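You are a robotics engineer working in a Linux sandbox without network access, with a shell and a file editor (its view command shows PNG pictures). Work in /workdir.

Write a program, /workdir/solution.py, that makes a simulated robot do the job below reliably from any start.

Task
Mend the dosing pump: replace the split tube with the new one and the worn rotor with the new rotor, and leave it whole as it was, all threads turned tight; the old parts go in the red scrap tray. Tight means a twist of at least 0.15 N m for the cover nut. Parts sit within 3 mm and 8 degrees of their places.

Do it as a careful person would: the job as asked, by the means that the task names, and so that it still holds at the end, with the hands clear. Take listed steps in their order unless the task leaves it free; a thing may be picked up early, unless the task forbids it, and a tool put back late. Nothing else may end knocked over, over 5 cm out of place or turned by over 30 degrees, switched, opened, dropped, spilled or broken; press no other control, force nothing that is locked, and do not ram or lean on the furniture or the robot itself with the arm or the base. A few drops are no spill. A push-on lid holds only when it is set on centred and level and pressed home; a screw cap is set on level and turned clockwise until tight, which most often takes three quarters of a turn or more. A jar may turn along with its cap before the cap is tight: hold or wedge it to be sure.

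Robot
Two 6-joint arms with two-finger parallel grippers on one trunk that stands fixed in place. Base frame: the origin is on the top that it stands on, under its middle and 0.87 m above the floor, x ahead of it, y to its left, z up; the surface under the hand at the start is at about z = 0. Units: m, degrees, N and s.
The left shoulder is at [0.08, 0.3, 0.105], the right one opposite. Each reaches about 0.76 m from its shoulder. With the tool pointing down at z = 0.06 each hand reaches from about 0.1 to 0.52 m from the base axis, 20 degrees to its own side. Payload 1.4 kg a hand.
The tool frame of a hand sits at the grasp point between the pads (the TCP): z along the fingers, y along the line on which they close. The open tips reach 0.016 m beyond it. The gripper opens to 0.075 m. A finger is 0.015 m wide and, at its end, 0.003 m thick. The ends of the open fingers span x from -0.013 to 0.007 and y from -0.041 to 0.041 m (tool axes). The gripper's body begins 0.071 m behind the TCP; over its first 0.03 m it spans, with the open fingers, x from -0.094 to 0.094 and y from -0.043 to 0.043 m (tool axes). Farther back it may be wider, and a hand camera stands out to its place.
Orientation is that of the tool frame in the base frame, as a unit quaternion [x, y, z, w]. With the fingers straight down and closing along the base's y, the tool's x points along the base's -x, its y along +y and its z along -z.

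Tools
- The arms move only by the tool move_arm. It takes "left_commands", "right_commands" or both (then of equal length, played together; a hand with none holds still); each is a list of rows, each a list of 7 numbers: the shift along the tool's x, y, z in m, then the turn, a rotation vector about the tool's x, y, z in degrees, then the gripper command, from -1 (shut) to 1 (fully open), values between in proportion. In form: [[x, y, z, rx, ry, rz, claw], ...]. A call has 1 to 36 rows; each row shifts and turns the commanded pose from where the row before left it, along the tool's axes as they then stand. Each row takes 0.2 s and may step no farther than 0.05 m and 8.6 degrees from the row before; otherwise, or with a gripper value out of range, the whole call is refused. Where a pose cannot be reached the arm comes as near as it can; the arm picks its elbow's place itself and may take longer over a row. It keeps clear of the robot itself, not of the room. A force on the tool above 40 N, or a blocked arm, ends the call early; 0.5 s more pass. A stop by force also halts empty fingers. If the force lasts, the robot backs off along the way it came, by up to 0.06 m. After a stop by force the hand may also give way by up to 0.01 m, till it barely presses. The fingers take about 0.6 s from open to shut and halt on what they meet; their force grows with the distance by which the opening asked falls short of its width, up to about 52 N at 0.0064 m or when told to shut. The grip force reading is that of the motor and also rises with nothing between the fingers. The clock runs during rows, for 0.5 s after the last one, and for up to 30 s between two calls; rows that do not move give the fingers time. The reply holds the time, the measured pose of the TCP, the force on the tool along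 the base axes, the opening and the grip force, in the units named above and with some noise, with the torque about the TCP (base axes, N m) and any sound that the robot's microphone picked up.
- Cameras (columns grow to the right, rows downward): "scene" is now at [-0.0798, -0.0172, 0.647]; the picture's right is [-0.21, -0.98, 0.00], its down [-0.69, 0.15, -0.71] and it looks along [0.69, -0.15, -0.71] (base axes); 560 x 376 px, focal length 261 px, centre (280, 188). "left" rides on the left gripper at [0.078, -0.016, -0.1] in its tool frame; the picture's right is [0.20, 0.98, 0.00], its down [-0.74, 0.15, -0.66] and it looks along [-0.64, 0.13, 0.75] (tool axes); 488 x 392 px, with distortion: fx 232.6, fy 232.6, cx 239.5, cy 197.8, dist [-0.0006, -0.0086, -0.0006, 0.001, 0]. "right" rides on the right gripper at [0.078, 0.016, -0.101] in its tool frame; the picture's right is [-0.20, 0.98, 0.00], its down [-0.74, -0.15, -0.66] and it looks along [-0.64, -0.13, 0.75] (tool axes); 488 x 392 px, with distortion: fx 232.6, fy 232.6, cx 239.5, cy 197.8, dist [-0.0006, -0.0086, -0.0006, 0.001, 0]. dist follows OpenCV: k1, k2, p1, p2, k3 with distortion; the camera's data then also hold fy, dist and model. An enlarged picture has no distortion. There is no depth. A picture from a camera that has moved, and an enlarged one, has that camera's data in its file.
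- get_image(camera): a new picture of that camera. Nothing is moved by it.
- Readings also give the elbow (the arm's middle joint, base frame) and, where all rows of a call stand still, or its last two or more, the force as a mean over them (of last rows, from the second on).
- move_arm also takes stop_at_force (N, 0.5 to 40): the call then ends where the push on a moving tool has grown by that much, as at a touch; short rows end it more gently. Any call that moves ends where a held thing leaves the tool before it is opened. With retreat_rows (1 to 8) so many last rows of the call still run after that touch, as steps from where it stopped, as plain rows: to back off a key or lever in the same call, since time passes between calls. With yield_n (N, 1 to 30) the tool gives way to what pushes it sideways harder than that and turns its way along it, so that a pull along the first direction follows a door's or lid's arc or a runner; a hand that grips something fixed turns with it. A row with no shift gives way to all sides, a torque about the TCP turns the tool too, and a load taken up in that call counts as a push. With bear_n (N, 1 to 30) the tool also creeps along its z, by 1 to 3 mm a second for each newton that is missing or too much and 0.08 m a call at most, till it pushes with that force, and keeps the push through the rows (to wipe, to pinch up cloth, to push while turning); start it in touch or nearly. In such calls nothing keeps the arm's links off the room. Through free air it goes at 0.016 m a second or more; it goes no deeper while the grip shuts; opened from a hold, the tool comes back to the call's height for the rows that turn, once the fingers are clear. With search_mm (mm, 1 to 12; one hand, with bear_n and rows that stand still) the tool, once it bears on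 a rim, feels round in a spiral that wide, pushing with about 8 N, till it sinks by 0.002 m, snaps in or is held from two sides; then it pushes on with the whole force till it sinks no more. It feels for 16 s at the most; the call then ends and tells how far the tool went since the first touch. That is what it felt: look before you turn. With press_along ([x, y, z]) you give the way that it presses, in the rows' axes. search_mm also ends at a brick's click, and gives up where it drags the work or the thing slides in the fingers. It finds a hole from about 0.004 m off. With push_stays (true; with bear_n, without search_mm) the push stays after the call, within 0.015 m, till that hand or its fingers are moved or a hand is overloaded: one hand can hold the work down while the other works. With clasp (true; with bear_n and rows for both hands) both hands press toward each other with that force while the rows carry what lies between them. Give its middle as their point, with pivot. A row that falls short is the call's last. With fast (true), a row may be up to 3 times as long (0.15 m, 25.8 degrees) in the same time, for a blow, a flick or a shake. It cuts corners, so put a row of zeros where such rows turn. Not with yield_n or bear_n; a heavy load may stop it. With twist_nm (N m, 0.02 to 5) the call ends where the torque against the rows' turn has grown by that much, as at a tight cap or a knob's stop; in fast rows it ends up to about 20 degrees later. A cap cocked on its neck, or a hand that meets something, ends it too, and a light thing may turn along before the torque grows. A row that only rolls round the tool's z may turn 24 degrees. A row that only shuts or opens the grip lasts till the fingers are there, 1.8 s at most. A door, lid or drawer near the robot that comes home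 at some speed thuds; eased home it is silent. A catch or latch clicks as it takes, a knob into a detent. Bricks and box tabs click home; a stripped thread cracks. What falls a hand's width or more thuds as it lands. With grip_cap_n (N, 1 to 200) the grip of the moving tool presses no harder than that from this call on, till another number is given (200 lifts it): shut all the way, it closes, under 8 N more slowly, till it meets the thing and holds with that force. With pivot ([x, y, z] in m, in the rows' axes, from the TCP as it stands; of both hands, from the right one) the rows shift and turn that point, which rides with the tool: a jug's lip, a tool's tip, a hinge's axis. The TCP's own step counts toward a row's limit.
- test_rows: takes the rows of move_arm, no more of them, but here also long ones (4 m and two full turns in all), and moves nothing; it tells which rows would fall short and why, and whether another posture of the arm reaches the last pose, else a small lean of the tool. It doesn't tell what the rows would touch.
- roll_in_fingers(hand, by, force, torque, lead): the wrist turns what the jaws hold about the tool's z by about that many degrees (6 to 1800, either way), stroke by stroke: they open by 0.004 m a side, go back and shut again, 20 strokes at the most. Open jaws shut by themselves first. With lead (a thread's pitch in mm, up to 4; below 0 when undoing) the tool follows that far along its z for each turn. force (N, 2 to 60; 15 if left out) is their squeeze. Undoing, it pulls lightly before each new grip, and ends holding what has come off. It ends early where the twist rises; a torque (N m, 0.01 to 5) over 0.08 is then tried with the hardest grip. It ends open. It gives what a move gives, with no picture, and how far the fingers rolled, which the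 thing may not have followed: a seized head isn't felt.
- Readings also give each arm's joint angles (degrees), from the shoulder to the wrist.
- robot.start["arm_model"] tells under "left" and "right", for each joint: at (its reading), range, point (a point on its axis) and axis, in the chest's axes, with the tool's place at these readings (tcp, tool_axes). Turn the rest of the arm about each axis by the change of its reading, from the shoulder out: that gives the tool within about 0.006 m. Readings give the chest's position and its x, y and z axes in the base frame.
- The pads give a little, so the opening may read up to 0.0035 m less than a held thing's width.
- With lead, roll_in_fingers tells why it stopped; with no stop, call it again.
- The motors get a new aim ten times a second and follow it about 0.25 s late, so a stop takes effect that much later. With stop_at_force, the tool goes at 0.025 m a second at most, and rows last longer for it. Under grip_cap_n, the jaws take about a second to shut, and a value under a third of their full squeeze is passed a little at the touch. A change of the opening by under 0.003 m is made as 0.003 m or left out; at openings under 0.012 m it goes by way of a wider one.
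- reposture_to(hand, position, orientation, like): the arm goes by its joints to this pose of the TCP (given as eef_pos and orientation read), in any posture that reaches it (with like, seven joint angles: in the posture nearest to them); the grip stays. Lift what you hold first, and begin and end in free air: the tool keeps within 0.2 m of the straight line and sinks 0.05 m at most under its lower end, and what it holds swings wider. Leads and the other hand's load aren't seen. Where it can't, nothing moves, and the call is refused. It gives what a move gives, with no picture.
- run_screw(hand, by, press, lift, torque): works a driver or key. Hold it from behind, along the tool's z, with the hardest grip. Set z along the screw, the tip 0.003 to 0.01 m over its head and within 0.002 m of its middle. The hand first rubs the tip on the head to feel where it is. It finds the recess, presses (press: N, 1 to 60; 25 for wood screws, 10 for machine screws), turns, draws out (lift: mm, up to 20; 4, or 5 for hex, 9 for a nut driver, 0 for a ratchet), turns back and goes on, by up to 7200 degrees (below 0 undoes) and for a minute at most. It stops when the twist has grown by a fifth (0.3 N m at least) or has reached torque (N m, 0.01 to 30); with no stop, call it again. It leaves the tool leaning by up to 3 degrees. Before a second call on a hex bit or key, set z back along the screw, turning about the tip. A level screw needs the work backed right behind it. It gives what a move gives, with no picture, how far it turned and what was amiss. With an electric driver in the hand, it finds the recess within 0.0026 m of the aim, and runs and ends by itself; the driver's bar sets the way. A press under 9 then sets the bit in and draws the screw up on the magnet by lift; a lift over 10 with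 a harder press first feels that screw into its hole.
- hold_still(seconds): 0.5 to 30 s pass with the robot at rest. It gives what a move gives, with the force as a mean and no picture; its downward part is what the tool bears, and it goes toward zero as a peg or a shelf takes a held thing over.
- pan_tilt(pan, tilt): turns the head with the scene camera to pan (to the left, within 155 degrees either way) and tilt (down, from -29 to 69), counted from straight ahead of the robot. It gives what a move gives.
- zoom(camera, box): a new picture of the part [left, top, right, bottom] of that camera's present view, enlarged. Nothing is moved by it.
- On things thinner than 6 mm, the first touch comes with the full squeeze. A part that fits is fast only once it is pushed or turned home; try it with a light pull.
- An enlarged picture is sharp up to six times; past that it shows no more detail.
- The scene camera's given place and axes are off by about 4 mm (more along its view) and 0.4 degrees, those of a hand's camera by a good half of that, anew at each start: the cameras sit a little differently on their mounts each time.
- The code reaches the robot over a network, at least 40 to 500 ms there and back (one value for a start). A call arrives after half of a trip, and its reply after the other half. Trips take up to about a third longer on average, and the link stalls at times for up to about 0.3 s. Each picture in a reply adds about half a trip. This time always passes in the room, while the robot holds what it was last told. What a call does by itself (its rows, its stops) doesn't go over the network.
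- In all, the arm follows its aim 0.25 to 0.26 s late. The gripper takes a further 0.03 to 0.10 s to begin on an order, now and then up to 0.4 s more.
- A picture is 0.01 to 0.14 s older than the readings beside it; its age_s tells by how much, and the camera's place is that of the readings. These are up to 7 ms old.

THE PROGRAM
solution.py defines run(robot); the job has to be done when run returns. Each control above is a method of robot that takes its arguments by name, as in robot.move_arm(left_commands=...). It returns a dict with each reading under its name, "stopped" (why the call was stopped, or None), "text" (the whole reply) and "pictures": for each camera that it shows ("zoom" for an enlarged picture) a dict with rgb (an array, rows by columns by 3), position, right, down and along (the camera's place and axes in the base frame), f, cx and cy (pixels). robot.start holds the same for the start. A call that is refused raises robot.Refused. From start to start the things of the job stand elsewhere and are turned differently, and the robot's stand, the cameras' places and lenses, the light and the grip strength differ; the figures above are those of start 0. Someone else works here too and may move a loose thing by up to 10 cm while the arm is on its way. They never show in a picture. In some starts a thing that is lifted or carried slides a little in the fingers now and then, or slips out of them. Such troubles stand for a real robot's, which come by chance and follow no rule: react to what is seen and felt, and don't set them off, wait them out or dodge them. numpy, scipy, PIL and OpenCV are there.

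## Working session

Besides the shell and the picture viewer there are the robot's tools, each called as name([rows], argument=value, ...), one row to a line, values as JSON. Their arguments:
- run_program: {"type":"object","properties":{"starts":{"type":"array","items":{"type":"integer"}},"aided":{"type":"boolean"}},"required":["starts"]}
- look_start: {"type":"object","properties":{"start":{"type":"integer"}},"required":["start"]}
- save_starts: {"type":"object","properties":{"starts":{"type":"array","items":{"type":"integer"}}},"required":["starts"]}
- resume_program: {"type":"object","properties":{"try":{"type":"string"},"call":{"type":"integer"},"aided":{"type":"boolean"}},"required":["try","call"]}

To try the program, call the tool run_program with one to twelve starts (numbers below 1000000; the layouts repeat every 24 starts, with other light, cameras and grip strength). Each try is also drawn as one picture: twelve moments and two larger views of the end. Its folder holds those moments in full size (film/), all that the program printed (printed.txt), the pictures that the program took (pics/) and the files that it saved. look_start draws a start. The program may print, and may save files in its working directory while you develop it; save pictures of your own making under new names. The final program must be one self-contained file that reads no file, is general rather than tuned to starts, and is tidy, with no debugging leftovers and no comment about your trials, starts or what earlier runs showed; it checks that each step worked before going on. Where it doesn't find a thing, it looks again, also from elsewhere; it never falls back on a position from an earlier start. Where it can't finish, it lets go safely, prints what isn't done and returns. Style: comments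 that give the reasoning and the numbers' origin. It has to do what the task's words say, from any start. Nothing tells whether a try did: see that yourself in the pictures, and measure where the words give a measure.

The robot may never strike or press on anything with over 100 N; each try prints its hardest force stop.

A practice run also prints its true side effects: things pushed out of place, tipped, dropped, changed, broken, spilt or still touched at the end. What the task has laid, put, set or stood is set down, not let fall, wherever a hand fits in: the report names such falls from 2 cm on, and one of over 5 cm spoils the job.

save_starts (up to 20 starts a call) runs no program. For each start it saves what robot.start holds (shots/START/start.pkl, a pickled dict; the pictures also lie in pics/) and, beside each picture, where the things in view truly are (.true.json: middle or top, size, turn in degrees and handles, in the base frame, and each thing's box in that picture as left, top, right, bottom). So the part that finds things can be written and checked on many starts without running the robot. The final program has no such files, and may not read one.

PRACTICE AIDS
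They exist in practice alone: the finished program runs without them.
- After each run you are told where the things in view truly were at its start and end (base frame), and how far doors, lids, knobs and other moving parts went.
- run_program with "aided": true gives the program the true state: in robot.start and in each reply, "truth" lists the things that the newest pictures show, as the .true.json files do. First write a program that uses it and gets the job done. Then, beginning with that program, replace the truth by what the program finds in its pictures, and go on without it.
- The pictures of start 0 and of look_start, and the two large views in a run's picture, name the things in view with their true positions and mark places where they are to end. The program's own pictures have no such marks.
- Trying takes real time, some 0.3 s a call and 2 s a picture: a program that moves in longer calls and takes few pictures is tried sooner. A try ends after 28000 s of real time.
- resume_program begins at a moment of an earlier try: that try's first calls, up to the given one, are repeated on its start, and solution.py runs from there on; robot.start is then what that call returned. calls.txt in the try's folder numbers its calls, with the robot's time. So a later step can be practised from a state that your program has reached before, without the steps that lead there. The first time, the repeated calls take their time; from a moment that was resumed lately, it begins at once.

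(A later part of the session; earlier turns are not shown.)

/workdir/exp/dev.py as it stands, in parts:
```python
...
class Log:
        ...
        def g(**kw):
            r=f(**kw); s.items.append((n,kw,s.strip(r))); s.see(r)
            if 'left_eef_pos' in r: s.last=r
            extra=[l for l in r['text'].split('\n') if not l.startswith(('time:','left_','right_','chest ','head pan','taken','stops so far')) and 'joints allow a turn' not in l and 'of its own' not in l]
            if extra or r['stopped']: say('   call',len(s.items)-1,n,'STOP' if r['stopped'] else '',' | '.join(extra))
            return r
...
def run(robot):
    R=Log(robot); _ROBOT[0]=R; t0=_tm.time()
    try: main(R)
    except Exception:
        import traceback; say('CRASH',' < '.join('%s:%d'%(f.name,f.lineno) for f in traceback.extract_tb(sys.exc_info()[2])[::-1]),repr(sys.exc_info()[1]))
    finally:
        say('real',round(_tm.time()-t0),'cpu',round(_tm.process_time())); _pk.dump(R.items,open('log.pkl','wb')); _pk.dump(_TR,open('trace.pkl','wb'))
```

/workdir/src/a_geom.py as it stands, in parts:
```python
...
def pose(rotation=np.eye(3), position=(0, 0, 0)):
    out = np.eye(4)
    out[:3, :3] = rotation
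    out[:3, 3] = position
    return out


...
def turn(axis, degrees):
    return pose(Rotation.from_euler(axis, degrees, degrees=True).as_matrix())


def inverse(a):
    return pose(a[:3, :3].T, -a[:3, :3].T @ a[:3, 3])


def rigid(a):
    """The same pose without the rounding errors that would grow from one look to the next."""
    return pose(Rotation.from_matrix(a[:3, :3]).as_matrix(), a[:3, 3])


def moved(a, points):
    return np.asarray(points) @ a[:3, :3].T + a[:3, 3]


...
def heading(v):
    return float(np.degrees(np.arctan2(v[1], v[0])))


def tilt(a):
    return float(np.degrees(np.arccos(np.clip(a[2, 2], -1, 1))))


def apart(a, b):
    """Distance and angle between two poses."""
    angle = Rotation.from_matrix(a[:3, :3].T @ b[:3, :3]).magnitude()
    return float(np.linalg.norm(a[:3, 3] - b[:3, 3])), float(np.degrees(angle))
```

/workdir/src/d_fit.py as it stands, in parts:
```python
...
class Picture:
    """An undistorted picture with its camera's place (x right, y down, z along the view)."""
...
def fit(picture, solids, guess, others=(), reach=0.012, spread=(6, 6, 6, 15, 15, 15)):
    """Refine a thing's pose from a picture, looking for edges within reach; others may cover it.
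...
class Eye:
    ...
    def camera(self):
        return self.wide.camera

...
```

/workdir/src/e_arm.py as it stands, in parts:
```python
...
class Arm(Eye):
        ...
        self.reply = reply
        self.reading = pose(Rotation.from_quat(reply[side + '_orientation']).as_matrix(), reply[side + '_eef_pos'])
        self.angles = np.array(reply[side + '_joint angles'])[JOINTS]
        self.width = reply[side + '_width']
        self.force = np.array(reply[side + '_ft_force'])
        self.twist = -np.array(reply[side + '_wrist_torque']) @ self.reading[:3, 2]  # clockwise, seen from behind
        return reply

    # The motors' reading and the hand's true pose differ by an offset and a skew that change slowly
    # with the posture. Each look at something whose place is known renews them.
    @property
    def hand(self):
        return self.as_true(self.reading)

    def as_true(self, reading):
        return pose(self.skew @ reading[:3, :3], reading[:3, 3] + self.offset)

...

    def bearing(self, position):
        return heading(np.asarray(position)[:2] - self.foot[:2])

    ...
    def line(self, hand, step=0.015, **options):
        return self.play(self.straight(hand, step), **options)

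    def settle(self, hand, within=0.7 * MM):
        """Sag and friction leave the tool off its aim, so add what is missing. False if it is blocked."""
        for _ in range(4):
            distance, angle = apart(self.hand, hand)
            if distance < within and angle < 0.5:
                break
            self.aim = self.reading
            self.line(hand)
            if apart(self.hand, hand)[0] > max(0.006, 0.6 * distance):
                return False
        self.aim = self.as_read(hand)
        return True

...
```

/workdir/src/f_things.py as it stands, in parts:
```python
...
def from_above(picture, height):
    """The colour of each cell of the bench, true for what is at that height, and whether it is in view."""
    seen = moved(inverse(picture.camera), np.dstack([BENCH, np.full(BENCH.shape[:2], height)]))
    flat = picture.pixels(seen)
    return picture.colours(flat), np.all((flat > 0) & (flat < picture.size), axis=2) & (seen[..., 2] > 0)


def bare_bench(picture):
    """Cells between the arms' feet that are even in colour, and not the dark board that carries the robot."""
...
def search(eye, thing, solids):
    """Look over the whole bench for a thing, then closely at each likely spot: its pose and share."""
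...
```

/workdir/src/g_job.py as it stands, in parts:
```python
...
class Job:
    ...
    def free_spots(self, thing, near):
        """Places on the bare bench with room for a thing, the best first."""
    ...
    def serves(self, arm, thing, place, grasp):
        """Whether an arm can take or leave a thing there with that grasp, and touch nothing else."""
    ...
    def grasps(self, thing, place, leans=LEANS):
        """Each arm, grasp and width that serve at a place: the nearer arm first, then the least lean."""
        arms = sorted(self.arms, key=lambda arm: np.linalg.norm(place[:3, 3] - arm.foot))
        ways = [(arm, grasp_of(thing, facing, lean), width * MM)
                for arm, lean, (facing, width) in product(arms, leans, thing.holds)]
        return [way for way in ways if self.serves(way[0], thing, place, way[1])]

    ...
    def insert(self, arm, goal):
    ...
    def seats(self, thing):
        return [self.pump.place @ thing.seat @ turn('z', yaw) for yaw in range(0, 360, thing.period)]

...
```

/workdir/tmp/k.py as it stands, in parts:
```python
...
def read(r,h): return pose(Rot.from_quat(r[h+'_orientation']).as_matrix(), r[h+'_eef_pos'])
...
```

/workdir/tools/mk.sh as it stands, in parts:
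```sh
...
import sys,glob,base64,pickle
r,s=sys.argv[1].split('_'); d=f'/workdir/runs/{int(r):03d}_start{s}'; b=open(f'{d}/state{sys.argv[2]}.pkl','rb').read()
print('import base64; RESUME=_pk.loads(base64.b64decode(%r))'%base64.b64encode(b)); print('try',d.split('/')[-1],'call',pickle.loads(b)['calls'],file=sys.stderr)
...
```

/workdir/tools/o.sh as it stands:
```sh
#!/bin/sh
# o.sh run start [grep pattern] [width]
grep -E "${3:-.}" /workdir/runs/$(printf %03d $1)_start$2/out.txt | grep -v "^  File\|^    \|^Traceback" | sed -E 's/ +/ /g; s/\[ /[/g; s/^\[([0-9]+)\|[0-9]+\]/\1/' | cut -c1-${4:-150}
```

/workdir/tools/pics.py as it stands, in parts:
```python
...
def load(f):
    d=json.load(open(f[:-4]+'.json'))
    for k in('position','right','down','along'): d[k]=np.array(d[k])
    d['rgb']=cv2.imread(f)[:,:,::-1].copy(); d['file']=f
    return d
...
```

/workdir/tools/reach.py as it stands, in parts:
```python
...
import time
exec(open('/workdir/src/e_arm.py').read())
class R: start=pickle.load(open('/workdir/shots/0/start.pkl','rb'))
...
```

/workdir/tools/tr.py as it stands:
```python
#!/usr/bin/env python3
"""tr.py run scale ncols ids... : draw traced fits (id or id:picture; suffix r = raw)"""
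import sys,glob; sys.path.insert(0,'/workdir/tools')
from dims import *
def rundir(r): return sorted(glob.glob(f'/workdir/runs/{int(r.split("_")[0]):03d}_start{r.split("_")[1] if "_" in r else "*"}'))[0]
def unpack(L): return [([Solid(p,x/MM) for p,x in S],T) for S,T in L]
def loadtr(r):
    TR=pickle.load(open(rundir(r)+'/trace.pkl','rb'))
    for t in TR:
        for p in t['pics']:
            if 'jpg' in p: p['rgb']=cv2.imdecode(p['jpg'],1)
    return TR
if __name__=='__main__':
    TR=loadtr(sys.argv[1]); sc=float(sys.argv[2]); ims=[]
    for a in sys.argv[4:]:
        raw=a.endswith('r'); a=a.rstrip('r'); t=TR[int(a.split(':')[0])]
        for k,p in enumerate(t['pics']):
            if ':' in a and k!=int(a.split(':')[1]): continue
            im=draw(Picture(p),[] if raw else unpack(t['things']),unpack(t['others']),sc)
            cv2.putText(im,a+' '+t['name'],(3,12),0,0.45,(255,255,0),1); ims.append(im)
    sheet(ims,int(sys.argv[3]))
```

```bash
cd /workdir && tools/o.sh 17 24 "new rotor" 130 | head -12; tools/o.sh 17 31 "new rotor|new tube" 130 | head -30
```

```text
9 #3 search new rotor 8 0.92 ([0.258, 0.264, 0.013], 57) ([0.267, 0.274, 0.016], -123.0, 0)
356 === STEP 6 fit the new rotor after call 260
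356 plan new rotor left 0 12 [327. -66. 46.5 0. 0.2 -63. ] True
364 #52 sight new rotor 0.35 [-0.7 -1.5 3.2 0.3 0.1 1.3]
364 MISSED new rotor sight < reach_round < move < put_in ([0.267, 0.274, 0.016], -123.0, 0)
368 #53 search new rotor 8 0.92 ([0.258, 0.264, 0.013], 57) ([0.267, 0.274, 0.016], -123.0, 0)
368 plan new rotor left 0 12 [327. -66. 46.5 0. 0.2 -63. ] True
372 #54 sight new rotor 0.36 [-1.2 -1.7 2.3 0.1 0.1 0.4]
372 MISSED new rotor sight < reach_round < move < put_in ([0.267, 0.274, 0.016], -123.0, 0)
376 #55 search new rotor 8 0.92 ([0.258, 0.264, 0.013], 57) ([0.267, 0.274, 0.016], -123.0, 0)
376 plan new rotor left 0 12 [327. -66. 46.5 0. 0.2 -63. ] True
382 #56 sight new rotor 0.33 [-1.8 -1.6 3.5 0.3 0.1 1.3]
8 #2 search new tube 9 0.87 ([0.4, 0.258, 0.022], 64) ([0.399, 0.257, 0.021], 65.0, 0)
8 #3 search new rotor 8 0.82 ([0.286, 0.169, 0.015], 44) ([0.286, 0.168, 0.016], -136.0, 0)
288 === STEP 5 fit the new tube after call 184
288 plan new tube left 0 12 [226.7 -61.7 48.1 0.1 -0.1 -55. ] True
310 #34 sight new tube 0.05 [7.4 -12.5 2. 0.1 -0.1 0.9]
310 MISSED new tube sight < reach_round < move < put_in ([0.333, 0.266, 0.021], 65.0, 0)
314 #35 search new tube 7 0.91 ([0.335, 0.267, 0.022], 65) ([0.333, 0.266, 0.021], 65.0, 0)
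314 plan new tube left 0 6 [226.7 -61.7 48.1 0.1 -0.1 -55. ] True
320 #36 sight new tube 0.65 [26.8 -3.8 -0.1 -0. -0.2 3.4]
325 #37 sight new tube 0.54 [0.1 -0.3 -4.1 0.4 -0.6 0.1]
327 #38 sight new tube 0.57 [-4.3 -0.1 -0.5 0.2 -0.5 -0. ]
334 lifted new tube -0.0012 0.01 ([0.334, 0.265, 0.064], 65.0, 0)
340 #40 load new tube 0.55 [-0.9 0.1 2.9 0.2 -0.6 -0.2]
346 #42 load new tube 0.8 [0.5 -0.1 2.8 -0.2 -5.1 -0.1]
348 #44 load new tube 0.83 [0.1 0.1 -0.1 0.1 -0.3 0. ]
350 #46 load new tube 0.8 [0. -0. 0. -0. -0. -0.]
355 #48 load new tube 0.95 [-0. -0. 0.1 -0. -0. -0. ]
360 #50 load new tube 0.95 [-0. -0. 0. 0. 0. -0.]
365 #52 load new tube 0.94 [-0. -0. 0. 0. 0. -0.]
381 #54 load new tube 0.92 [0.1 0.1 -0.2 0.2 -0.1 0. ]
386 fitted new tube ([0.21, -0.07, 0.063], -59.0, 0) ([0.218, -0.065, 0.051], -58.0, 0)
386 === STEP 6 fit the new rotor after call 264
386 plan new rotor left 0 6 [226.7 -61.7 48.1 0.1 -0.1 -55. ] True
394 #56 sight new rotor 0.28 [6.5 -8.5 -0.2 0. -0. 3. ]
394 MISSED new rotor sight < reach_round < move < put_in ([0.286, 0.168, 0.016], -136.0, 0)
399 #57 search new rotor 8 0.82 ([0.286, 0.169, 0.015], 44) ([0.286, 0.168, 0.016], -136.0, 0)
399 plan new rotor left 0 6 [226.7 -61.7 48.1 0.1 -0.1 -55. ] True
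405 #58 sight new rotor 0.29 [6.3 -8.4 -0.5 0. 0. 3.5]
405 MISSED new rotor sight < reach_round < move < put_in ([0.286, 0.168, 0.016], -136.0, 0)
410 #59 search new rotor 8 0.81 ([0.286, 0.169, 0.015], 44) ([0.286, 0.168, 0.016], -136.0, 0)
```

```bash
cd /workdir/tools && python3 tr.py 17_24 0.8 3 52r 52 && mv ../tmp/m.png ../tmp/m1.png && python3 tr.py 17_31 0.8 4 56r 56 36 37 && python3 - <<'P'
import cv2,numpy as np
a=cv2.imread('../tmp/m1.png');b=cv2.imread('../tmp/m.png')
w=max(a.shape[1],b.shape[1]); f=lambda x:np.pad(x,((0,0),(0,w-x.shape[1]),(0,0)))
cv2.imwrite('../tmp/m.png',np.vstack([f(a),f(b)]))
P
```

```text
(no output)
```

View /workdir/tmp/m.png

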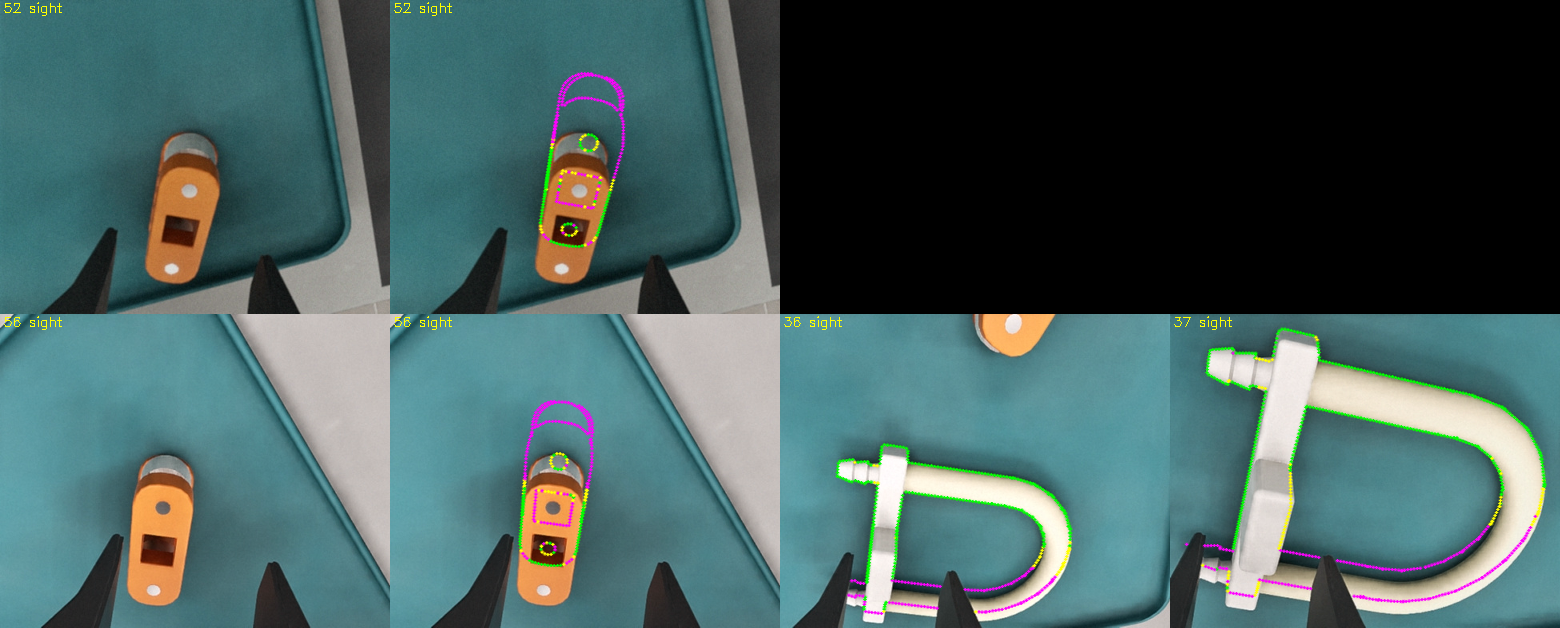

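```bash
cd /workdir/tools && cat > skew.py <<'P'
from tr import *
import re
from multiprocessing import Pool
def one(s):
    r='17_%d'%s; TR=loadtr(r); L=pickle.load(open(rundir(r)+'/log.pkl','rb'))
    names={int(m.group(1)):l for l in open(rundir(r)+'/out.txt') for m in [re.search(r'#(\d+) ',l)] if m}
    Z=[]; last=L[0][2]; tru={}
    for n,kw,rep in L:
        if 'left_eef_pos' in rep: last=rep
        for t in rep.get('truth',[]): tru[t['name']]=t
        if n=='zoom' and kw['camera']!='scene': Z.append((kw['camera'],rep['pictures']['zoom'],last,dict(tru)))
    ids=[i for i,t in enumerate(TR) if t['name']!='search']; assert len(ids)==len(Z),(len(ids),len(Z))
    out=[]
    for i,(side,cam,rep,tru) in zip(ids,Z):
        t=TR[i]
        if t['name'] not in('pump','sight'): continue
        (solids,place),=unpack(t['things']); p=Picture(t['pics'][0]); p.blind=unpack(t['others']); share=None
        nm='pump' if t['name']=='pump' else ' '.join(names[i].split()[3:5])
        if nm in('cover nut',): continue
        if nm!='pump':
            pl,share=fit(p,solids,p.camera@place,reach=0.012 if float(names[i].split()[5])>0.5 else 0.04,spread=(6,6,6,20,20,20)); place=inverse(p.camera)@pl
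        else: share=float(names[i].split()[3])
        C=Picture(dict(cam,rgb=np.zeros((2,2,3)))).camera
        out.append(dict(i=i,side=side,nm=nm,share=share,place=place,C=C,q=np.array(rep[side+'_joint angles']),pos=np.array(rep[side+'_eef_pos']),quat=rep[side+'_orientation'],tru=tru,old=names[i]))
    return s,out,L[0][2]
with Pool(8) as P: R=P.map(one,range(24,36))
pickle.dump(R,open('../tmp/skew.pkl','wb'))
P
nproc; time python3 skew.py; cat > skew2.py <<'P'
from tr import *
R=pickle.load(open('../tmp/skew.pkl','rb'))
for s,out,st in R:
    if s not in map(int,sys.argv[1:]): continue
    prev=None
    for o in out:
        if o['share']<0.6: continue
        up=(o['C']@o['place'])[:3,2]; foot=np.array([0.08,0.3 if o['side']=='left' else -0.3]); b=heading(o['pos'][:2]-foot)
        key=(o['side'],o['nm'],round(o['q'][6]/30))
        if key==prev: continue
        prev=key
        print(s,o['side'][0],'%-11s'%o['nm'],'%.2f'%o['share'],'b %4.0f r %.2f roll %4.0f'%(b,np.linalg.norm(o['pos'][:2]-foot),o['q'][6]),'base',np.degrees(up[:2]).round(1),'arm',np.degrees(moved(turn('z',-b),up)[:2]).round(1),'z %.1f'%((o['C']@o['place'])[2,3]*1000))
P
python3 skew2.py 24 31
```

```text
2
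24 r pump        0.84 b   44 r 0.34 roll    0 base [0.9 0.3] arm [ 0.9 -0.4] z 2.1
24 r pump        0.86 b   43 r 0.36 roll   98 base [0.9 0.2] arm [ 0.9 -0.5] z 1.8
24 r pump        0.84 b   43 r 0.35 roll  -29 base [0.1 0.2] arm [0.2 0. ] z 1.6
24 r pump cover  0.89 b   20 r 0.46 roll    7 base [0.9 0.2] arm [ 0.9 -0.1] z -0.2
24 r pump        0.82 b   43 r 0.36 roll   92 base [0.7 0. ] arm [ 0.5 -0.5] z 2.2
24 r scrap tray  0.86 b   -1 r 0.41 roll  -72 base [0.7 0.9] arm [0.7 0.9] z 0.4
24 r worn rotor  0.97 b   -1 r 0.42 roll  -72 base [0.8 0.4] arm [0.8 0.4] z 4.8
24 r pump        0.80 b   46 r 0.30 roll   95 base [ 1.2 -0.1] arm [ 0.7 -0.9] z 1.4
24 r scrap tray  1.00 b   -3 r 0.33 roll    8 base [1.4 0.2] arm [1.4 0.3] z 0.5
24 r split tube  0.76 b   -3 r 0.33 roll    9 base [1.3 0.2] arm [1.3 0.3] z 5.1
24 l pump        0.93 b  -56 r 0.44 roll    0 base [-0.9  4.7] arm [-4.4  1.9] z 6.3
24 l new tube    0.89 b  -31 r 0.31 roll   14 base [-2.5  3.5] arm [-3.9  1.7] z 6.5
24 l pump        0.90 b  -62 r 0.44 roll    0 base [0.1 5. ] arm [-4.4  2.4] z 6.4
24 l new rotor   0.86 b  -13 r 0.19 roll   66 base [-4.   1.1] arm [-4.2  0.2] z 7.2
31 r pump        0.87 b   58 r 0.28 roll    0 base [2.9 1.2] arm [ 2.6 -1.8] z 1.8
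31 r pump        0.90 b   56 r 0.27 roll   96 base [3.2 1.2] arm [ 2.8 -2. ] z -0.1
31 r pump        0.82 b   58 r 0.27 roll   20 base [3.1 1.3] arm [ 2.7 -1.9] z 1.0
31 r pump cover  0.99 b   28 r 0.39 roll   -4 base [3.2 0.1] arm [ 2.9 -1.4] z 0.1
31 r pump        0.87 b   57 r 0.27 roll  103 base [3.1 1.5] arm [ 2.9 -1.9] z 0.2
31 r scrap tray  0.98 b    1 r 0.39 roll  -75 base [3.  0.2] arm [3.  0.1] z 2.1
31 r worn rotor  0.93 b    2 r 0.39 roll  -78 base [ 2.9 -0.8] arm [ 2.9 -0.9] z 2.4
31 r pump        0.83 b   63 r 0.23 roll  106 base [3.7 1.8] arm [ 3.3 -2.4] z -2.9
31 r scrap tray  1.00 b   -3 r 0.32 roll    1 base [3.2 1. ] arm [3.1 1.2] z 1.2
31 r split tube  0.85 b   -2 r 0.31 roll    2 base [ 3.1 -0.6] arm [ 3.1 -0.5] z 5.4
31 l pump        0.86 b  -68 r 0.39 roll    0 base [-2.3  6. ] arm [-6.4  0.1] z 8.9
31 l new tube    0.97 b  -15 r 0.28 roll   65 base [-6.   0.2] arm [-5.9 -1.3] z 5.2
31 l pump        0.91 b  -78 r 0.42 roll   13 base [-1.7  6.6] arm [-6.8 -0.3] z 9.2
31 l new rotor   0.87 b  -40 r 0.24 roll   66 base [-5.6  2.4] arm [-5.8 -1.7] z 11.2
real	0m43.501s
user	1m22.910s
sys	0m2.279s
```

```bash
cd /workdir && for s in 27 32; do tools/o.sh 17 $s . 150 | sed -n '/STEP 8/,$p' | grep -v "#.* pump " | head -42; done; tools/o.sh 17 30 . 250 | sed -n '/STEP 7/,$p' | head -8;  tools/o.sh 17 34 . 250 | sed -n '/STEP 7/,$p' | head -12
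```

```text
507 === STEP 8 put the nut on after call 399
507 plan cover nut right 0 4 [372.1 -67.6 89.6 0. -0.2 -73.4] True
514 #92 sight cover nut 0.68 [0.8 2.7 0.4 0.1 -0.4 0.6]
517 #93 sight cover nut 0.79 [-1.3 -1.3 -0.9 -0.1 -0.2 -0.4]
521 #94 sight cover nut 0.77 [-1.3 -0. 0.3 0.2 0.2 -0.6]
527 lifted cover nut -0.0022 0.029 ([0.287, -0.185, 0.051], 109.0, 0)
536 #96 load cover nut 0.84 [0.2 -0. -0.1 -0.2 0. 0. ]
536 line up 0.015 [-1. 0.2 14.6 0.6 0.1 -0.5]
542 sink 0.006 [0.6 -0.6 12.3 -1. -0.1 0.1] 0.0113 [0.2 2.1 5.8]
552 sink 0.006 [-0.9 -0.8 12. -1.4 0.1 -0. ] 0.011 [-1.5 -1.9 2.7]
561 sink 0.006 [-1.8 -0.6 7.1 -0.8 0.5 -0.1] 0.0061 [-0.2 -1. 0. ]
561 #98 load cover nut 0.74 [0.2 0.1 -0. 1. 0. -0. ]
561 on stud [-1. -0.7 6.9 0.2 0.5 0.1] ([0.369, -0.062, 0.106], -16.0, 0)
563 call 435 move_arm STOP stopped in row 2 (right hand): the torque grew by the amount asked; the commanded pose is now the measured one
563 turned [0.7 1.3 7.3 0.9 0.3 -143.9] -0.0226 ([0.369, -0.062, 0.106], -16.0, 0)
564 pull 0.006 0.029 ([0.37, -0.062, 0.112], -16.0, 0) ([0.363, -0.062, 0.051], -93.0, 0)
565 #100 load cover nut 0.81 [-0.3 0.1 0.2 0.3 0.2 -0. ]
565 line up 0.015 [1.7 0.2 16.7 0.1 0.2 0.2]
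568 #102 load cover nut 0.84 [-0. 0.1 0.1 0.2 0. -0. ]
568 line up 0.015 [-0.2 0.1 15.6 0.1 -0.1 -0.1]
571 sink 0.006 [-1.2 -0.7 6.9 -0.6 0.2 -0.1] 0.0059 [2.3 5.3 5.3]
571 #104 load cover nut 0.77 [0.2 0. -0. 0.9 0.3 0. ]
571 on stud [-1.1 -0.6 6.9 0.3 0.4 -0. ] ([0.369, -0.062, 0.106], -17.0, 0)
573 call 448 move_arm STOP stopped in row 2 (right hand): the torque grew by the amount asked; the commanded pose is now the measured one
573 turned [0.3 1.1 6.8 0.7 0. -143.7] -0.0165 ([0.369, -0.062, 0.106], -16.0, 0)
574 pull 0.0052 0.0291 ([0.369, -0.063, 0.111], -16.0, 0) ([0.363, -0.062, 0.051], -93.0, 0)
575 #106 load cover nut 0.84 [-0.3 0.1 0.2 0. 0.2 0. ]
575 line up 0.015 [-0.2 -0.9 18.5 -0.2 0.3 0. ]
579 #108 load cover nut 0.83 [-0. 0. 0. -0. 0.1 0. ]
579 line up 0.015 [-0.1 -0.1 14.4 -0.1 0.5 0. ]
585 sink 0.006 [-0.4 -0.9 7. -0.7 0.2 0.1] 0.006 [3.1 3.8 4.9]
585 #110 load cover nut 0.79 [0.2 0. -0. 0.9 0.5 -0. ]
585 on stud [-0.3 -0.9 6.8 0.4 0.8 -0.1] ([0.369, -0.062, 0.106], -17.0, 0)
587 call 466 move_arm STOP stopped in row 2 (right hand): the torque grew by the amount asked; the commanded pose is now the measured one
587 turned [-0.2 0.9 6.7 1.1 0.2 -144. ] -0.0195 ([0.369, -0.062, 0.106], -17.0, 0)
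588 pull 0.0051 0.0293 ([0.369, -0.063, 0.111], -17.0, 0) ([0.363, -0.062, 0.051], -93.0, 0)
589 #112 load cover nut 0.85 [-0.4 0.1 0.2 -0.1 0.4 0. ]
589 line up 0.015 [-0.6 -0.6 17.6 -0.2 0.4 0.1]
593 #114 load cover nut 0.84 [-0.1 -0. 0. -0.2 0.1 0. ]
593 line up 0.015 [0.2 0.2 15.2 -0.2 -0.1 -0.1]
596 sink 0.006 [0.2 -1.6 7.1 -0.7 0.1 0.2] 0.006 [2.4 2.8 6.9]
596 #116 load cover nut 0.76 [0.2 0.1 -0.1 1.1 0.8 -0. ]
654 === STEP 8 put the nut on after call 411
654 plan cover nut right 0 0 [281.5 -44.6 90. 0. -0. -69.1] True
661 #100 sight cover nut 0.66 [-7.6 -8.6 -0.2 -0.4 0.5 1.1]
666 #101 sight cover nut 0.76 [0.6 0.2 -0. -0.2 0.8 -0.7]
672 #102 sight cover nut 0.79 [0.8 0.9 -0.1 0. 0.4 -0.7]
681 lifted cover nut -0.0028 0.0289 ([0.271, -0.228, 0.051], 93.0, 0)
693 #104 load cover nut 0.85 [-0.4 0.1 -0.1 -0.2 -0.1 0.1]
693 line up 0.015 [0.4 2.6 15.3 0.3 -0.4 -0.1]
699 #106 load cover nut 0.84 [0. -0. -0. -0.1 -0. 0.1]
699 line up 0.015 [0.4 -0.6 13.6 -0.2 0.1 0.2]
705 #108 load cover nut 0.84 [0. 0. -0. 0. 0. 0.]
705 line up 0.015 [0.5 -0.6 15.7 -0.1 0.1 0.3]
712 sink 0.006 [-0.3 -0.1 5.9 -0. 0.2 0. ] 0.0049 [0.3 2.2 4.4]
712 #110 load cover nut 0.81 [0. 0.1 0. 0.6 0.2 -0. ]
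712 on stud [-0.9 -0.5 6.6 0.5 0.5 -0.1] ([0.284, -0.046, 0.106], -3.0, 0)
715 call 455 move_arm STOP stopped in row 3 (right hand): the torque grew by the amount asked; the commanded pose is now the measured one
715 turned [0.3 1. 6.6 0.8 0.4 -144.2] -0.0066 ([0.284, -0.046, 0.106], -3.0, 0)
716 pull 0.0098 0.0289 ([0.286, -0.045, 0.116], -3.0, 0) ([0.279, -0.047, 0.051], -79.0, 0)
718 #112 load cover nut 0.88 [-0.1 0.2 0.3 0.6 0. 0. ]
718 line up 0.015 [0. 1.7 16.1 1. 0.1 -0.1]
724 #114 load cover nut 0.88 [-0. 0. 0. 0.2 0. 0. ]
724 line up 0.015 [0.2 -0.2 14.8 0.1 -0. 0.2]
727 sink 0.006 [-0.9 -0.8 6.2 -0.5 0.6 0.2] 0.0052 [1.1 1.4 4.4]
727 #116 load cover nut 0.84 [0.1 0.1 0.1 0.9 -0. -0. ]
727 on stud [-1. -0.5 6.5 0.4 0.5 0.3] ([0.284, -0.046, 0.106], -2.0, 0)
730 call 469 move_arm STOP stopped in row 3 (right hand): the torque grew by the amount asked; the commanded pose is now the measured one
730 turned [1.5 1.1 6.8 1.6 0.2 -143.5] -0.0407 ([0.284, -0.046, 0.106], -1.0, 0)
732 pull 0.005 0.0289 ([0.285, -0.046, 0.111], -1.0, 0) ([0.279, -0.047, 0.051], -79.0, 0)
735 #118 load cover nut 0.87 [-0.1 0. 0.1 -0. -0.3 -0. ]
735 line up 0.015 [-0. 0.3 15.5 -0.1 -0.5 -0.1]
742 sink 0.006 [-1.3 -0.6 6.5 0. 0.7 0.3] 0.0055 [0.4 0.7 4.2]
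742 #120 load cover nut 0.86 [0.1 0.1 -0. 0.7 -0.1 0. ]
742 on stud [-1. -0.4 6.5 0.6 0.6 0.3] ([0.284, -0.046, 0.106], -1.0, 0)
745 call 482 move_arm STOP stopped in row 3 (right hand): the torque grew by the amount asked; the commanded pose is now the measured one
745 turned [1.5 1.1 6.6 1. -0.3 -143.7] -0.0903 ([0.284, -0.046, 0.106], -1.0, 0)
746 pull 0.0088 0.0292 ([0.285, -0.045, 0.115], -1.0, 0) ([0.278, -0.047, 0.051], -79.0, 0)
749 #122 load cover nut 0.87 [-0.1 -0. 0.2 -0.1 -0.1 -0. ]
749 line up 0.015 [0.7 0. 15.9 -0. -0.2 -0. ]
755 sink 0.006 [-0.6 -0.7 6.6 -0.1 0.4 0.1] 0.0056 [2.4 3.6 6.3]
755 #124 load cover nut 0.85 [0.1 0.1 -0.1 0.7 0.2 0. ]
755 on stud [-1.1 -0.5 6.5 0.5 0.5 -0.1] ([0.284, -0.046, 0.106], -2.0, 0)
758 call 494 move_arm STOP stopped in row 2 (right hand): the torque grew by the amount asked; the commanded pose is now the measured one
478 === STEP 7 put the cover on after call 331
478 plan pump cover right 90 12 [316.6 -59.8 45.8 0. -0. -86.3] True
490 #74 sight pump cover 0.94 [0.9 -0.8 -4.1 -0.1 -0.1 -1. ]
491 call 336 move_arm right hand out of reach, approached as far as the arm can: row 3 (row 3: the arm would meet the robot's body; short by 0.011 m and 0.0 degrees)
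492 call 337 move_arm right hand out of reach, approached as far as the arm can: row 1 (row 1: the arm would meet the robot's body; short by 0.011 m and 1.0 degrees)
492 MISSED pump cover reach_round < move < put_in ([0.229, -0.285, 0.023], -86.0, 0)
496 #75 search pump cover 36 0.86 ([0.229, -0.284, 0.024], -86) ([0.229, -0.285, 0.023], -86.0, 0)
496 plan pump cover right 90 12 [316.6 -59.8 45.8 0. -0. -86.3] True
435 === STEP 7 put the cover on after call 332
435 plan pump cover right 90 18 [390. -11.2 45.4 0.2 0.1 -69.6] True
450 MISSED pump cover reach_round < move < put_in ([0.553, -0.203, 0.023], -68.0, 0)
455 #63 search pump cover 36 0.78 ([0.543, -0.187, 0.023], -68) ([0.553, -0.203, 0.023], -68.0, 0)
455 plan pump cover right 90 18 [390. -11.2 45.4 0.2 0.1 -69.6] True
466 #64 sight pump cover 0.74 [7. 4.6 -3.8 -0.1 -0.3 -0.1]
470 #65 sight pump cover 0.83 [1.8 -1.9 2.4 1.1 0. 0.2]
473 #66 sight pump cover 0.75 [0.3 -0.3 -0.8 -0.1 0.1 -0.5]
478 lifted pump cover 0.0037 0.0367 ([0.553, -0.204, 0.072], -68.0, 0)
482 #67 pump 0.8 [-1.1 1.2 0.8 0.6 1.1 0.2]
482 #68 load pump cover 0.78 [0.1 -0.1 0.4 0.1 0. 0.4]
482 line up 0.062 [-1.3 0.3 63.2 -0.6 -1.1 0.3]
```

```bash
cd /workdir && tools/o.sh 17 34 "plan|set |MISSED|cover nut" 150 | head -24; grep -h "pull" runs/017_start*/out.txt | awk '{print $3}' | python3 -c "
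import sys,numpy as np
x=np.array([float(l) for l in sys.stdin])*1000; print(np.histogram(x,np.arange(-3,16,1))[0],np.arange(-3,16,1))"; python3 - <<'P'
import pickle,numpy as np
L=pickle.load(open('runs/017_start34/log.pkl','rb'))
for i in range(332,339):
    n,kw,r=L[i]
    if n=='move_arm':
        k=[k for k in kw if 'comm' in k][0]; print(i,k,len(kw[k]),np.round(kw[k][-1],4),r['right_eef_pos'],r['right_joint angles'])
P
```

```text
179 plan cover nut right -173 16 [482.5 -117.5 0. 0. 0. -69.6] True
188 #14 load cover nut 0.86 [2.9 0.1 0.7 -0.2 -0.4 0. ]
195 #15 sight cover nut 0.79 [0.8 -0.3 -0.8 -0.4 -1.8 1.3]
195 set cover nut [1.3 1.2 -0.3 0. -1.9 1.4] ([0.494, -0.122, 0.009], 49.0, 0)
201 plan pump cover right 90 18 [545.8 -194.1 0. 0. 0. -69.6] True
234 set pump cover [2. -2.2 -3.3 0.7 -0.2 0.9] ([0.553, -0.203, 0.023], -68.0, 0)
234 plan worn rotor right -180 18 [396.4 -229.1 3.7 0.2 -0. 101. ] True
271 set worn rotor [-0.9 0.3 -1.3 -0.1 -0.6 -0.7] ([0.406, -0.242, 0.016], 101.0, 0)
271 plan split tube right 90 6 [336.1 -262. 1. 1.7 -0.2 -169.8] True
306 set split tube [-1.5 -0.7 -0.2 0.2 -0.6 0.2] ([0.33, -0.258, 0.021], -169.0, 0)
306 plan new tube left 0 12 [390. -11.2 45.4 0.2 0.1 -69.6] True
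385 plan new rotor left -180 18 [390. -11.2 45.4 0.1 -0.2 110.4] True
435 plan pump cover right 90 18 [390. -11.2 45.4 0.2 0.1 -69.6] True
450 MISSED pump cover reach_round < move < put_in ([0.553, -0.203, 0.023], -68.0, 0)
455 plan pump cover right 90 18 [390. -11.2 45.4 0.2 0.1 -69.6] True
613 plan cover nut right -240 16 [390. -11.3 90.4 0.2 0.1 -69.6] True
619 #108 sight cover nut 0.16 [22. 31.3 2.8 -0. -0.1 0.2]
619 MISSED cover nut sight < reach_round < move ([0.541, -0.159, 0.009], 53.0, 0)
625 #109 search cover nut 1 0.89 ([0.53, -0.144, 0.011], 3) ([0.541, -0.159, 0.009], 53.0, 0)
625 plan cover nut right 0 16 [390. -11.3 90.4 0.2 0. -29.6] True
632 #110 sight cover nut 0.79 [5.1 -4.3 -0.8 -0.2 -0.1 -0.6]
636 #111 sight cover nut 0.85 [-0.5 -0.6 -0.7 -0.1 0.1 -0.5]
639 #112 sight cover nut 0.87 [-0.9 1.3 0.3 -0.1 -0.1 2.4]
647 lifted cover nut -0.0005 0.0288 ([0.541, -0.158, 0.053], 53.0, 0)
[ 0  0  3 36 39 25 20  8  8  1  1  6  5  3  1  0  0  0] [-3 -2 -1  0  1  2  3  4  5  6  7  8  9 10 11 12 13 14 15]
333 left_commands 20 [ 1.3200e-02  2.1200e-02 -1.9000e-03 -1.3422e+00  1.7740e-01 -6.3982e+00
 -5.8700e-02] [0.2658, -0.4753, 0.1645] [-41.0, -0.8, 0.0, 95.5, 73.8, 89.7, 2.1]
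334 left_commands 1 [-0.0021  0.0006 -0.001   0.25   -0.4676 -0.3782 -0.0587] [0.2658, -0.4753, 0.1645] [-41.0, -0.8, 0.0, 95.5, 73.8, 89.7, 2.1]
335 left_commands 1 [-1.800e-03 -1.100e-03 -2.000e-04  1.926e-01 -1.110e-01  2.758e-01
 -5.870e-02] [0.2658, -0.4753, 0.1645] [-41.0, -0.8, 0.0, 95.5, 73.8, 89.7, 2.1]
336 right_commands 1 [0.     0.     0.     0.     0.     0.     0.5467] [0.2657, -0.4754, 0.1645] [-41.0, -0.8, 0.0, 95.5, 73.8, 89.7, 2.1]
337 right_commands 16 [ 0.0112 -0.      0.0267 -0.391   2.4747  0.1233  0.5467] [0.5489, -0.2075, 0.0937] [10.4, 47.3, 0.0, 44.7, 69.1, 87.1, -7.0]
338 right_commands 1 [ 1.300e-03  2.200e-03 -4.000e-04 -1.843e-01  1.204e-01 -2.218e-01
  5.467e-01] [0.5461, -0.2066, 0.0877] [10.5, 47.3, 0.0, 46.0, 68.7, 87.1, -6.9]
```

```bash
cd /workdir && python3 - <<'P'
def sub(f,a,b,n=1):
    s=open(f).read(); assert s.count(a)>=1,(f,a); open(f,'w').write(s.replace(a,b) if n==0 else s.replace(a,b,n))
f='src/e_arm.py'
s=open(f).read()
a=s.index("    # The motors' reading and the hand's"); b=s.index("    def bearing(")
s=s[:a]+'''    # The motors' reading and the hand's true pose differ by an offset and a skew of some degrees. The
    # skew comes from the joints beyond the first, so it swings round with the arm. Both change slowly
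    # with the posture, and each look at the pump renews them.
    @property
    def hand(self):
        return self.as_true(self.reading)

    def swing(self, position):
        return turn('z', self.bearing(position))[:3, :3]

    def as_true(self, reading):
        swing = self.swing(reading[:3, 3])
        return pose(swing @ self.skew @ swing.T @ reading[:3, :3], reading[:3, 3] + self.offset)

    def as_read(self, hand):
        swing = self.swing(hand[:3, 3] - self.offset)
        return pose(swing @ self.skew.T @ swing.T @ hand[:3, :3], hand[:3, 3] - self.offset)

    def is_at(self, hand):
        swing = self.swing(self.reading[:3, 3])
        self.offset = hand[:3, 3] - self.reading[:3, 3]
        self.skew = swing.T @ rigid(hand)[:3, :3] @ self.reading[:3, :3].T @ swing

'''+s[b:]
a=s.index("        for _ in range(4):\n            distance, angle = apart(self.hand, hand)"); b=s.index("        self.aim = self.as_read(hand)\n        return True")
s=s[:a]+'''        short = np.zeros(3)
        for _ in range(4):
            distance, angle = apart(self.hand, hand)
            if distance < within and angle < 0.5:
                break
            self.aim = self.reading
            self.line(hand)
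            short += (hand - self.hand)[:3, 3]
            if np.linalg.norm(short) > 0.014:  # more than sag explains, and 10 N on whatever is in the way
                return False
'''+s[b:]
open(f,'w').write(s)
P
cat > tools/off.py <<'P'
"""offline Job from a checkpoint"""
import sys,glob,pickle,json; sys.path.insert(0,'/workdir/tools')
for f in sorted(glob.glob('/workdir/src/[a-z]_*.py')): exec(compile(open(f).read(),f,'exec'))
np.set_printoptions(precision=3,suppress=True,linewidth=200)
def say(*a): pass
def trace(*a): pass
def truth(n): return ''
def six(T): return np.r_[T[:3,3]*1000,np.degrees(Rotation.from_matrix(T[:3,:3]).as_rotvec())].round(1)
class Fake:
    Refused=Exception
def job(run,k):
    r,s=run.split('_'); d=f'/workdir/runs/{int(r):03d}_start{s}'; S=pickle.load(open(f'{d}/state{k}.pkl','rb'))
    R=Fake(); st=dict(S['start']); st['pictures']={k:{a:(b if a!='rgb' else np.zeros(b,np.uint8)) for a,b in v.items()} for k,v in st['pictures'].items()}; R.start=st
    J=Job(R); by={t.name:t for t in J.things}
    for n,p in S['things'].items(): by[n].place=p
    J.fitted={by[n]:s for n,s in S['fitted'].items()}
    for a in J.arms: a.__dict__.update(S['arms'][a.name])
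    J.head.wide.camera=S['head']; J.park=lambda arm:None; J.dir=d; J.S=S
    return J
def picture(path):
    j=json.load(open(path.replace('.png','.json'))); j['rgb']=cv2.imread(path)[...,::-1]; return j
P
ls runs/017_start25/pics | tail -4; cat runs/017_start25/pics/$(ls runs/017_start25/pics | grep json | tail -1)
```

```text
236_zoom.json
236_zoom.png
240_zoom.json
240_zoom.png
{"position": [-0.0892, -0.0017, 0.6313], "right": [-0.0231, -0.9997, 0.0], "down": [-0.8367, 0.0193, -0.5473], "along": [0.5472, -0.0126, -0.8369], "f": 348.6, "cx": 285.8, "cy": 176.4, "age_s": 0.043}
```

```bash
cd /workdir/tools && cat > p25.py <<'P'
from off import *
import time
J=job('17_25',5); P=Picture(picture(J.dir+'/pics/240_zoom.png')); P.camera=J.head.wide.camera; J.head.photo=lambda *a:P
t=J.new_tube; aims=J.seats(t); t0=time.time()
sh=lambda W:[(a.name[0],round(heading(g[:3,1])-90),round(180-tilt(g))) for a,g,w in W]
ways=J.grasps(t,t.place); print('start',six(t.place),sh(ways)); onward=J.grasps(t,aims[0]); print('goal',six(aims[0]),sh(onward))
spots=J.free_spots(t,moved(t.place,t.middle)); print(len(spots),time.time()-t0)
for s in spots:
    a=[w for w in ways if J.serves(w[0],t,s,w[1])]; b=[w for w in onward if J.serves(w[0],t,s,w[1])]
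    print(moved(s,t.middle)[:2],round(heading(s[:3,0])),len(a),len(b),end=' | ')
bare=bare_bench(P); rgb,_=from_above(P,0); im=rgb.astype(np.uint8).copy(); im[bare==0]//=2
cv2.imwrite('../tmp/m.png',cv2.resize(im[::-1,::-1,::-1],None,fx=2,fy=2))
P
python3 p25.py
```

```text
start [378.2 197.4   2.5   0.   -0.  143.7] [('l', -180, 0), ('l', 90, 0), ('l', -90, 0), ('l', -180, 6), ('l', 90, 6), ('l', -90, 6), ('l', -180, 12), ('l', -90, 12), ('l', -180, 18), ('l', -90, 18), ('l', -180, 24), ('l', -90, 24), ('l', -180, 30), ('l', -90, 30), ('l', -180, 8), ('l', 90, 8), ('l', -90, 8), ('l', 90, 16), ('l', -90, 16)]
goal [ 364.3  -22.4   45.7   -0.1   -0.2 -105.6] [('r', -180, 12), ('r', -180, 18), ('r', 90, 18), ('r', -180, 24), ('r', 90, 24), ('r', -180, 30), ('r', 90, 30), ('r', -90, 8), ('r', -90, 16), ('l', 0, 12), ('l', 90, 12), ('l', 0, 18), ('l', 90, 18), ('l', 0, 24), ('l', 90, 24), ('l', 0, 30), ('l', 90, 30), ('l', -180, 16)]
21 0.591728925704956
[0.548 0.035] -156 0 2 | [0.548 0.03 ] 174 2 0 | [0.553 0.05 ] -6 0 0 | [0.543 0.058] 144 2 0 | [0.543 0.04 ] 24 0 0 | [0.54  0.053] 84 1 0 | [0.538 0.063] 114 0 0 | [0.55  0.043] -126 0 3 | [0.543 0.018] 144 1 0 | [0.535 0.045] 54 1 0 | [0.55  0.065] -36 0 2 | [0.545 0.06 ] -66 0 2 | [0.563 0.08 ] 174 2 0 | [0.565 0.095] -6 0 1 | [0.548 0.013] 84 0 0 | [0.55  0.015] -96 0 0 | [0.57  0.145] -6 0 2 | [0.558 0.003] -126 0 2 | [0.553 0.055] -96 0 3 | [0.555 0.023] -36 0 1 | [0.555 0.02 ] -66 0 1 | 
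```

View /workdir/tmp/m.png

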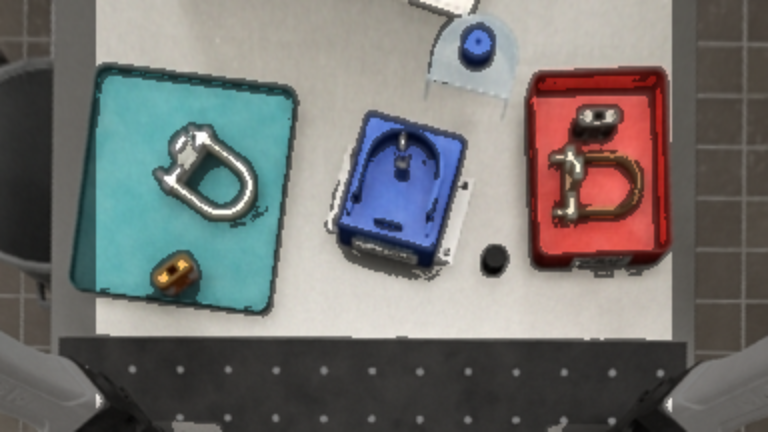

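```bash
cd /workdir && python3 - <<'P'
import re,glob,numpy as np
for s in range(24,36):
    L=open(f'runs/017_start{s}/out.txt').read().split('\n'); out=[]
    for l in L:
        m=re.search(r'#(\d+) load (\w+ \w+) ([\d.]+) \[(.*)\]',l)
        if m:
            v=np.array(m.group(4).split(),float)
            if np.linalg.norm(v[:3])>3 or np.linalg.norm(v[3:])>2.5 or float(m.group(3))<0.55: out.append('#%s %s %s %s'%(m.group(1),m.group(2),m.group(3),' '.join('%g'%x for x in v)))
    print(s,' | '.join(out))
    w=[];cur=''
    for l in L:
        if 'plan ' in l: cur=l.split()[3]
        m=re.search(r'sink ([\d.]+) \[(.*?)\]',l)
        if m:
            v=np.array(m.group(2).split(),float)
            if v[2]>float(m.group(1))*1000+3.5: w.append('%s@%.0f'%(cur,v[2]))
    print('     caught:',' '.join(w))
P
```

```text
24 
     caught: 
25 #14 cover nut 0.88 2.5 1.4 1.6 0 -1 -0
     caught: 
26 #18 pump cover 0.81 0.2 0.6 -0.9 -1.6 -1.1 -1.6 | #88 cover nut 0.86 3.3 -0.1 0.9 -0.3 0.7 0
     caught: cover@28
27 
     caught: tube@14 tube@15 tube@11 tube@8 nut@12 nut@12
28 
     caught: nut@12 nut@11 nut@11
29 
     caught: nut@12 nut@11 nut@11
30 #66 new rotor 0.94 0.3 0 -4.8 0.2 -1.3 -0
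     caught: tube@14 tube@14 tube@12 tube@7
31 #40 new tube 0.55 -0.9 0.1 2.9 0.2 -0.6 -0.2 | #42 new tube 0.8 0.5 -0.1 2.8 -0.2 -5.1 -0.1
     caught: tube@8
32 
     caught: tube@14 tube@14 tube@11 tube@14 tube@14 tube@14 tube@15
33 #13 cover nut 0.81 -0.2 1.5 -3 0.1 0.1 -0.1 | #54 new rotor 0.84 0.4 0 -5.1 0.3 -0.6 -0.1
     caught: tube@9
34 
     caught: tube@13 tube@7 cover@28 cover@28 cover@28 cover@28 cover@28 cover@28 nut@12 nut@12 nut@12
35 
     caught: tube@15 tube@15 tube@15 tube@14 nut@11 nut@11
```

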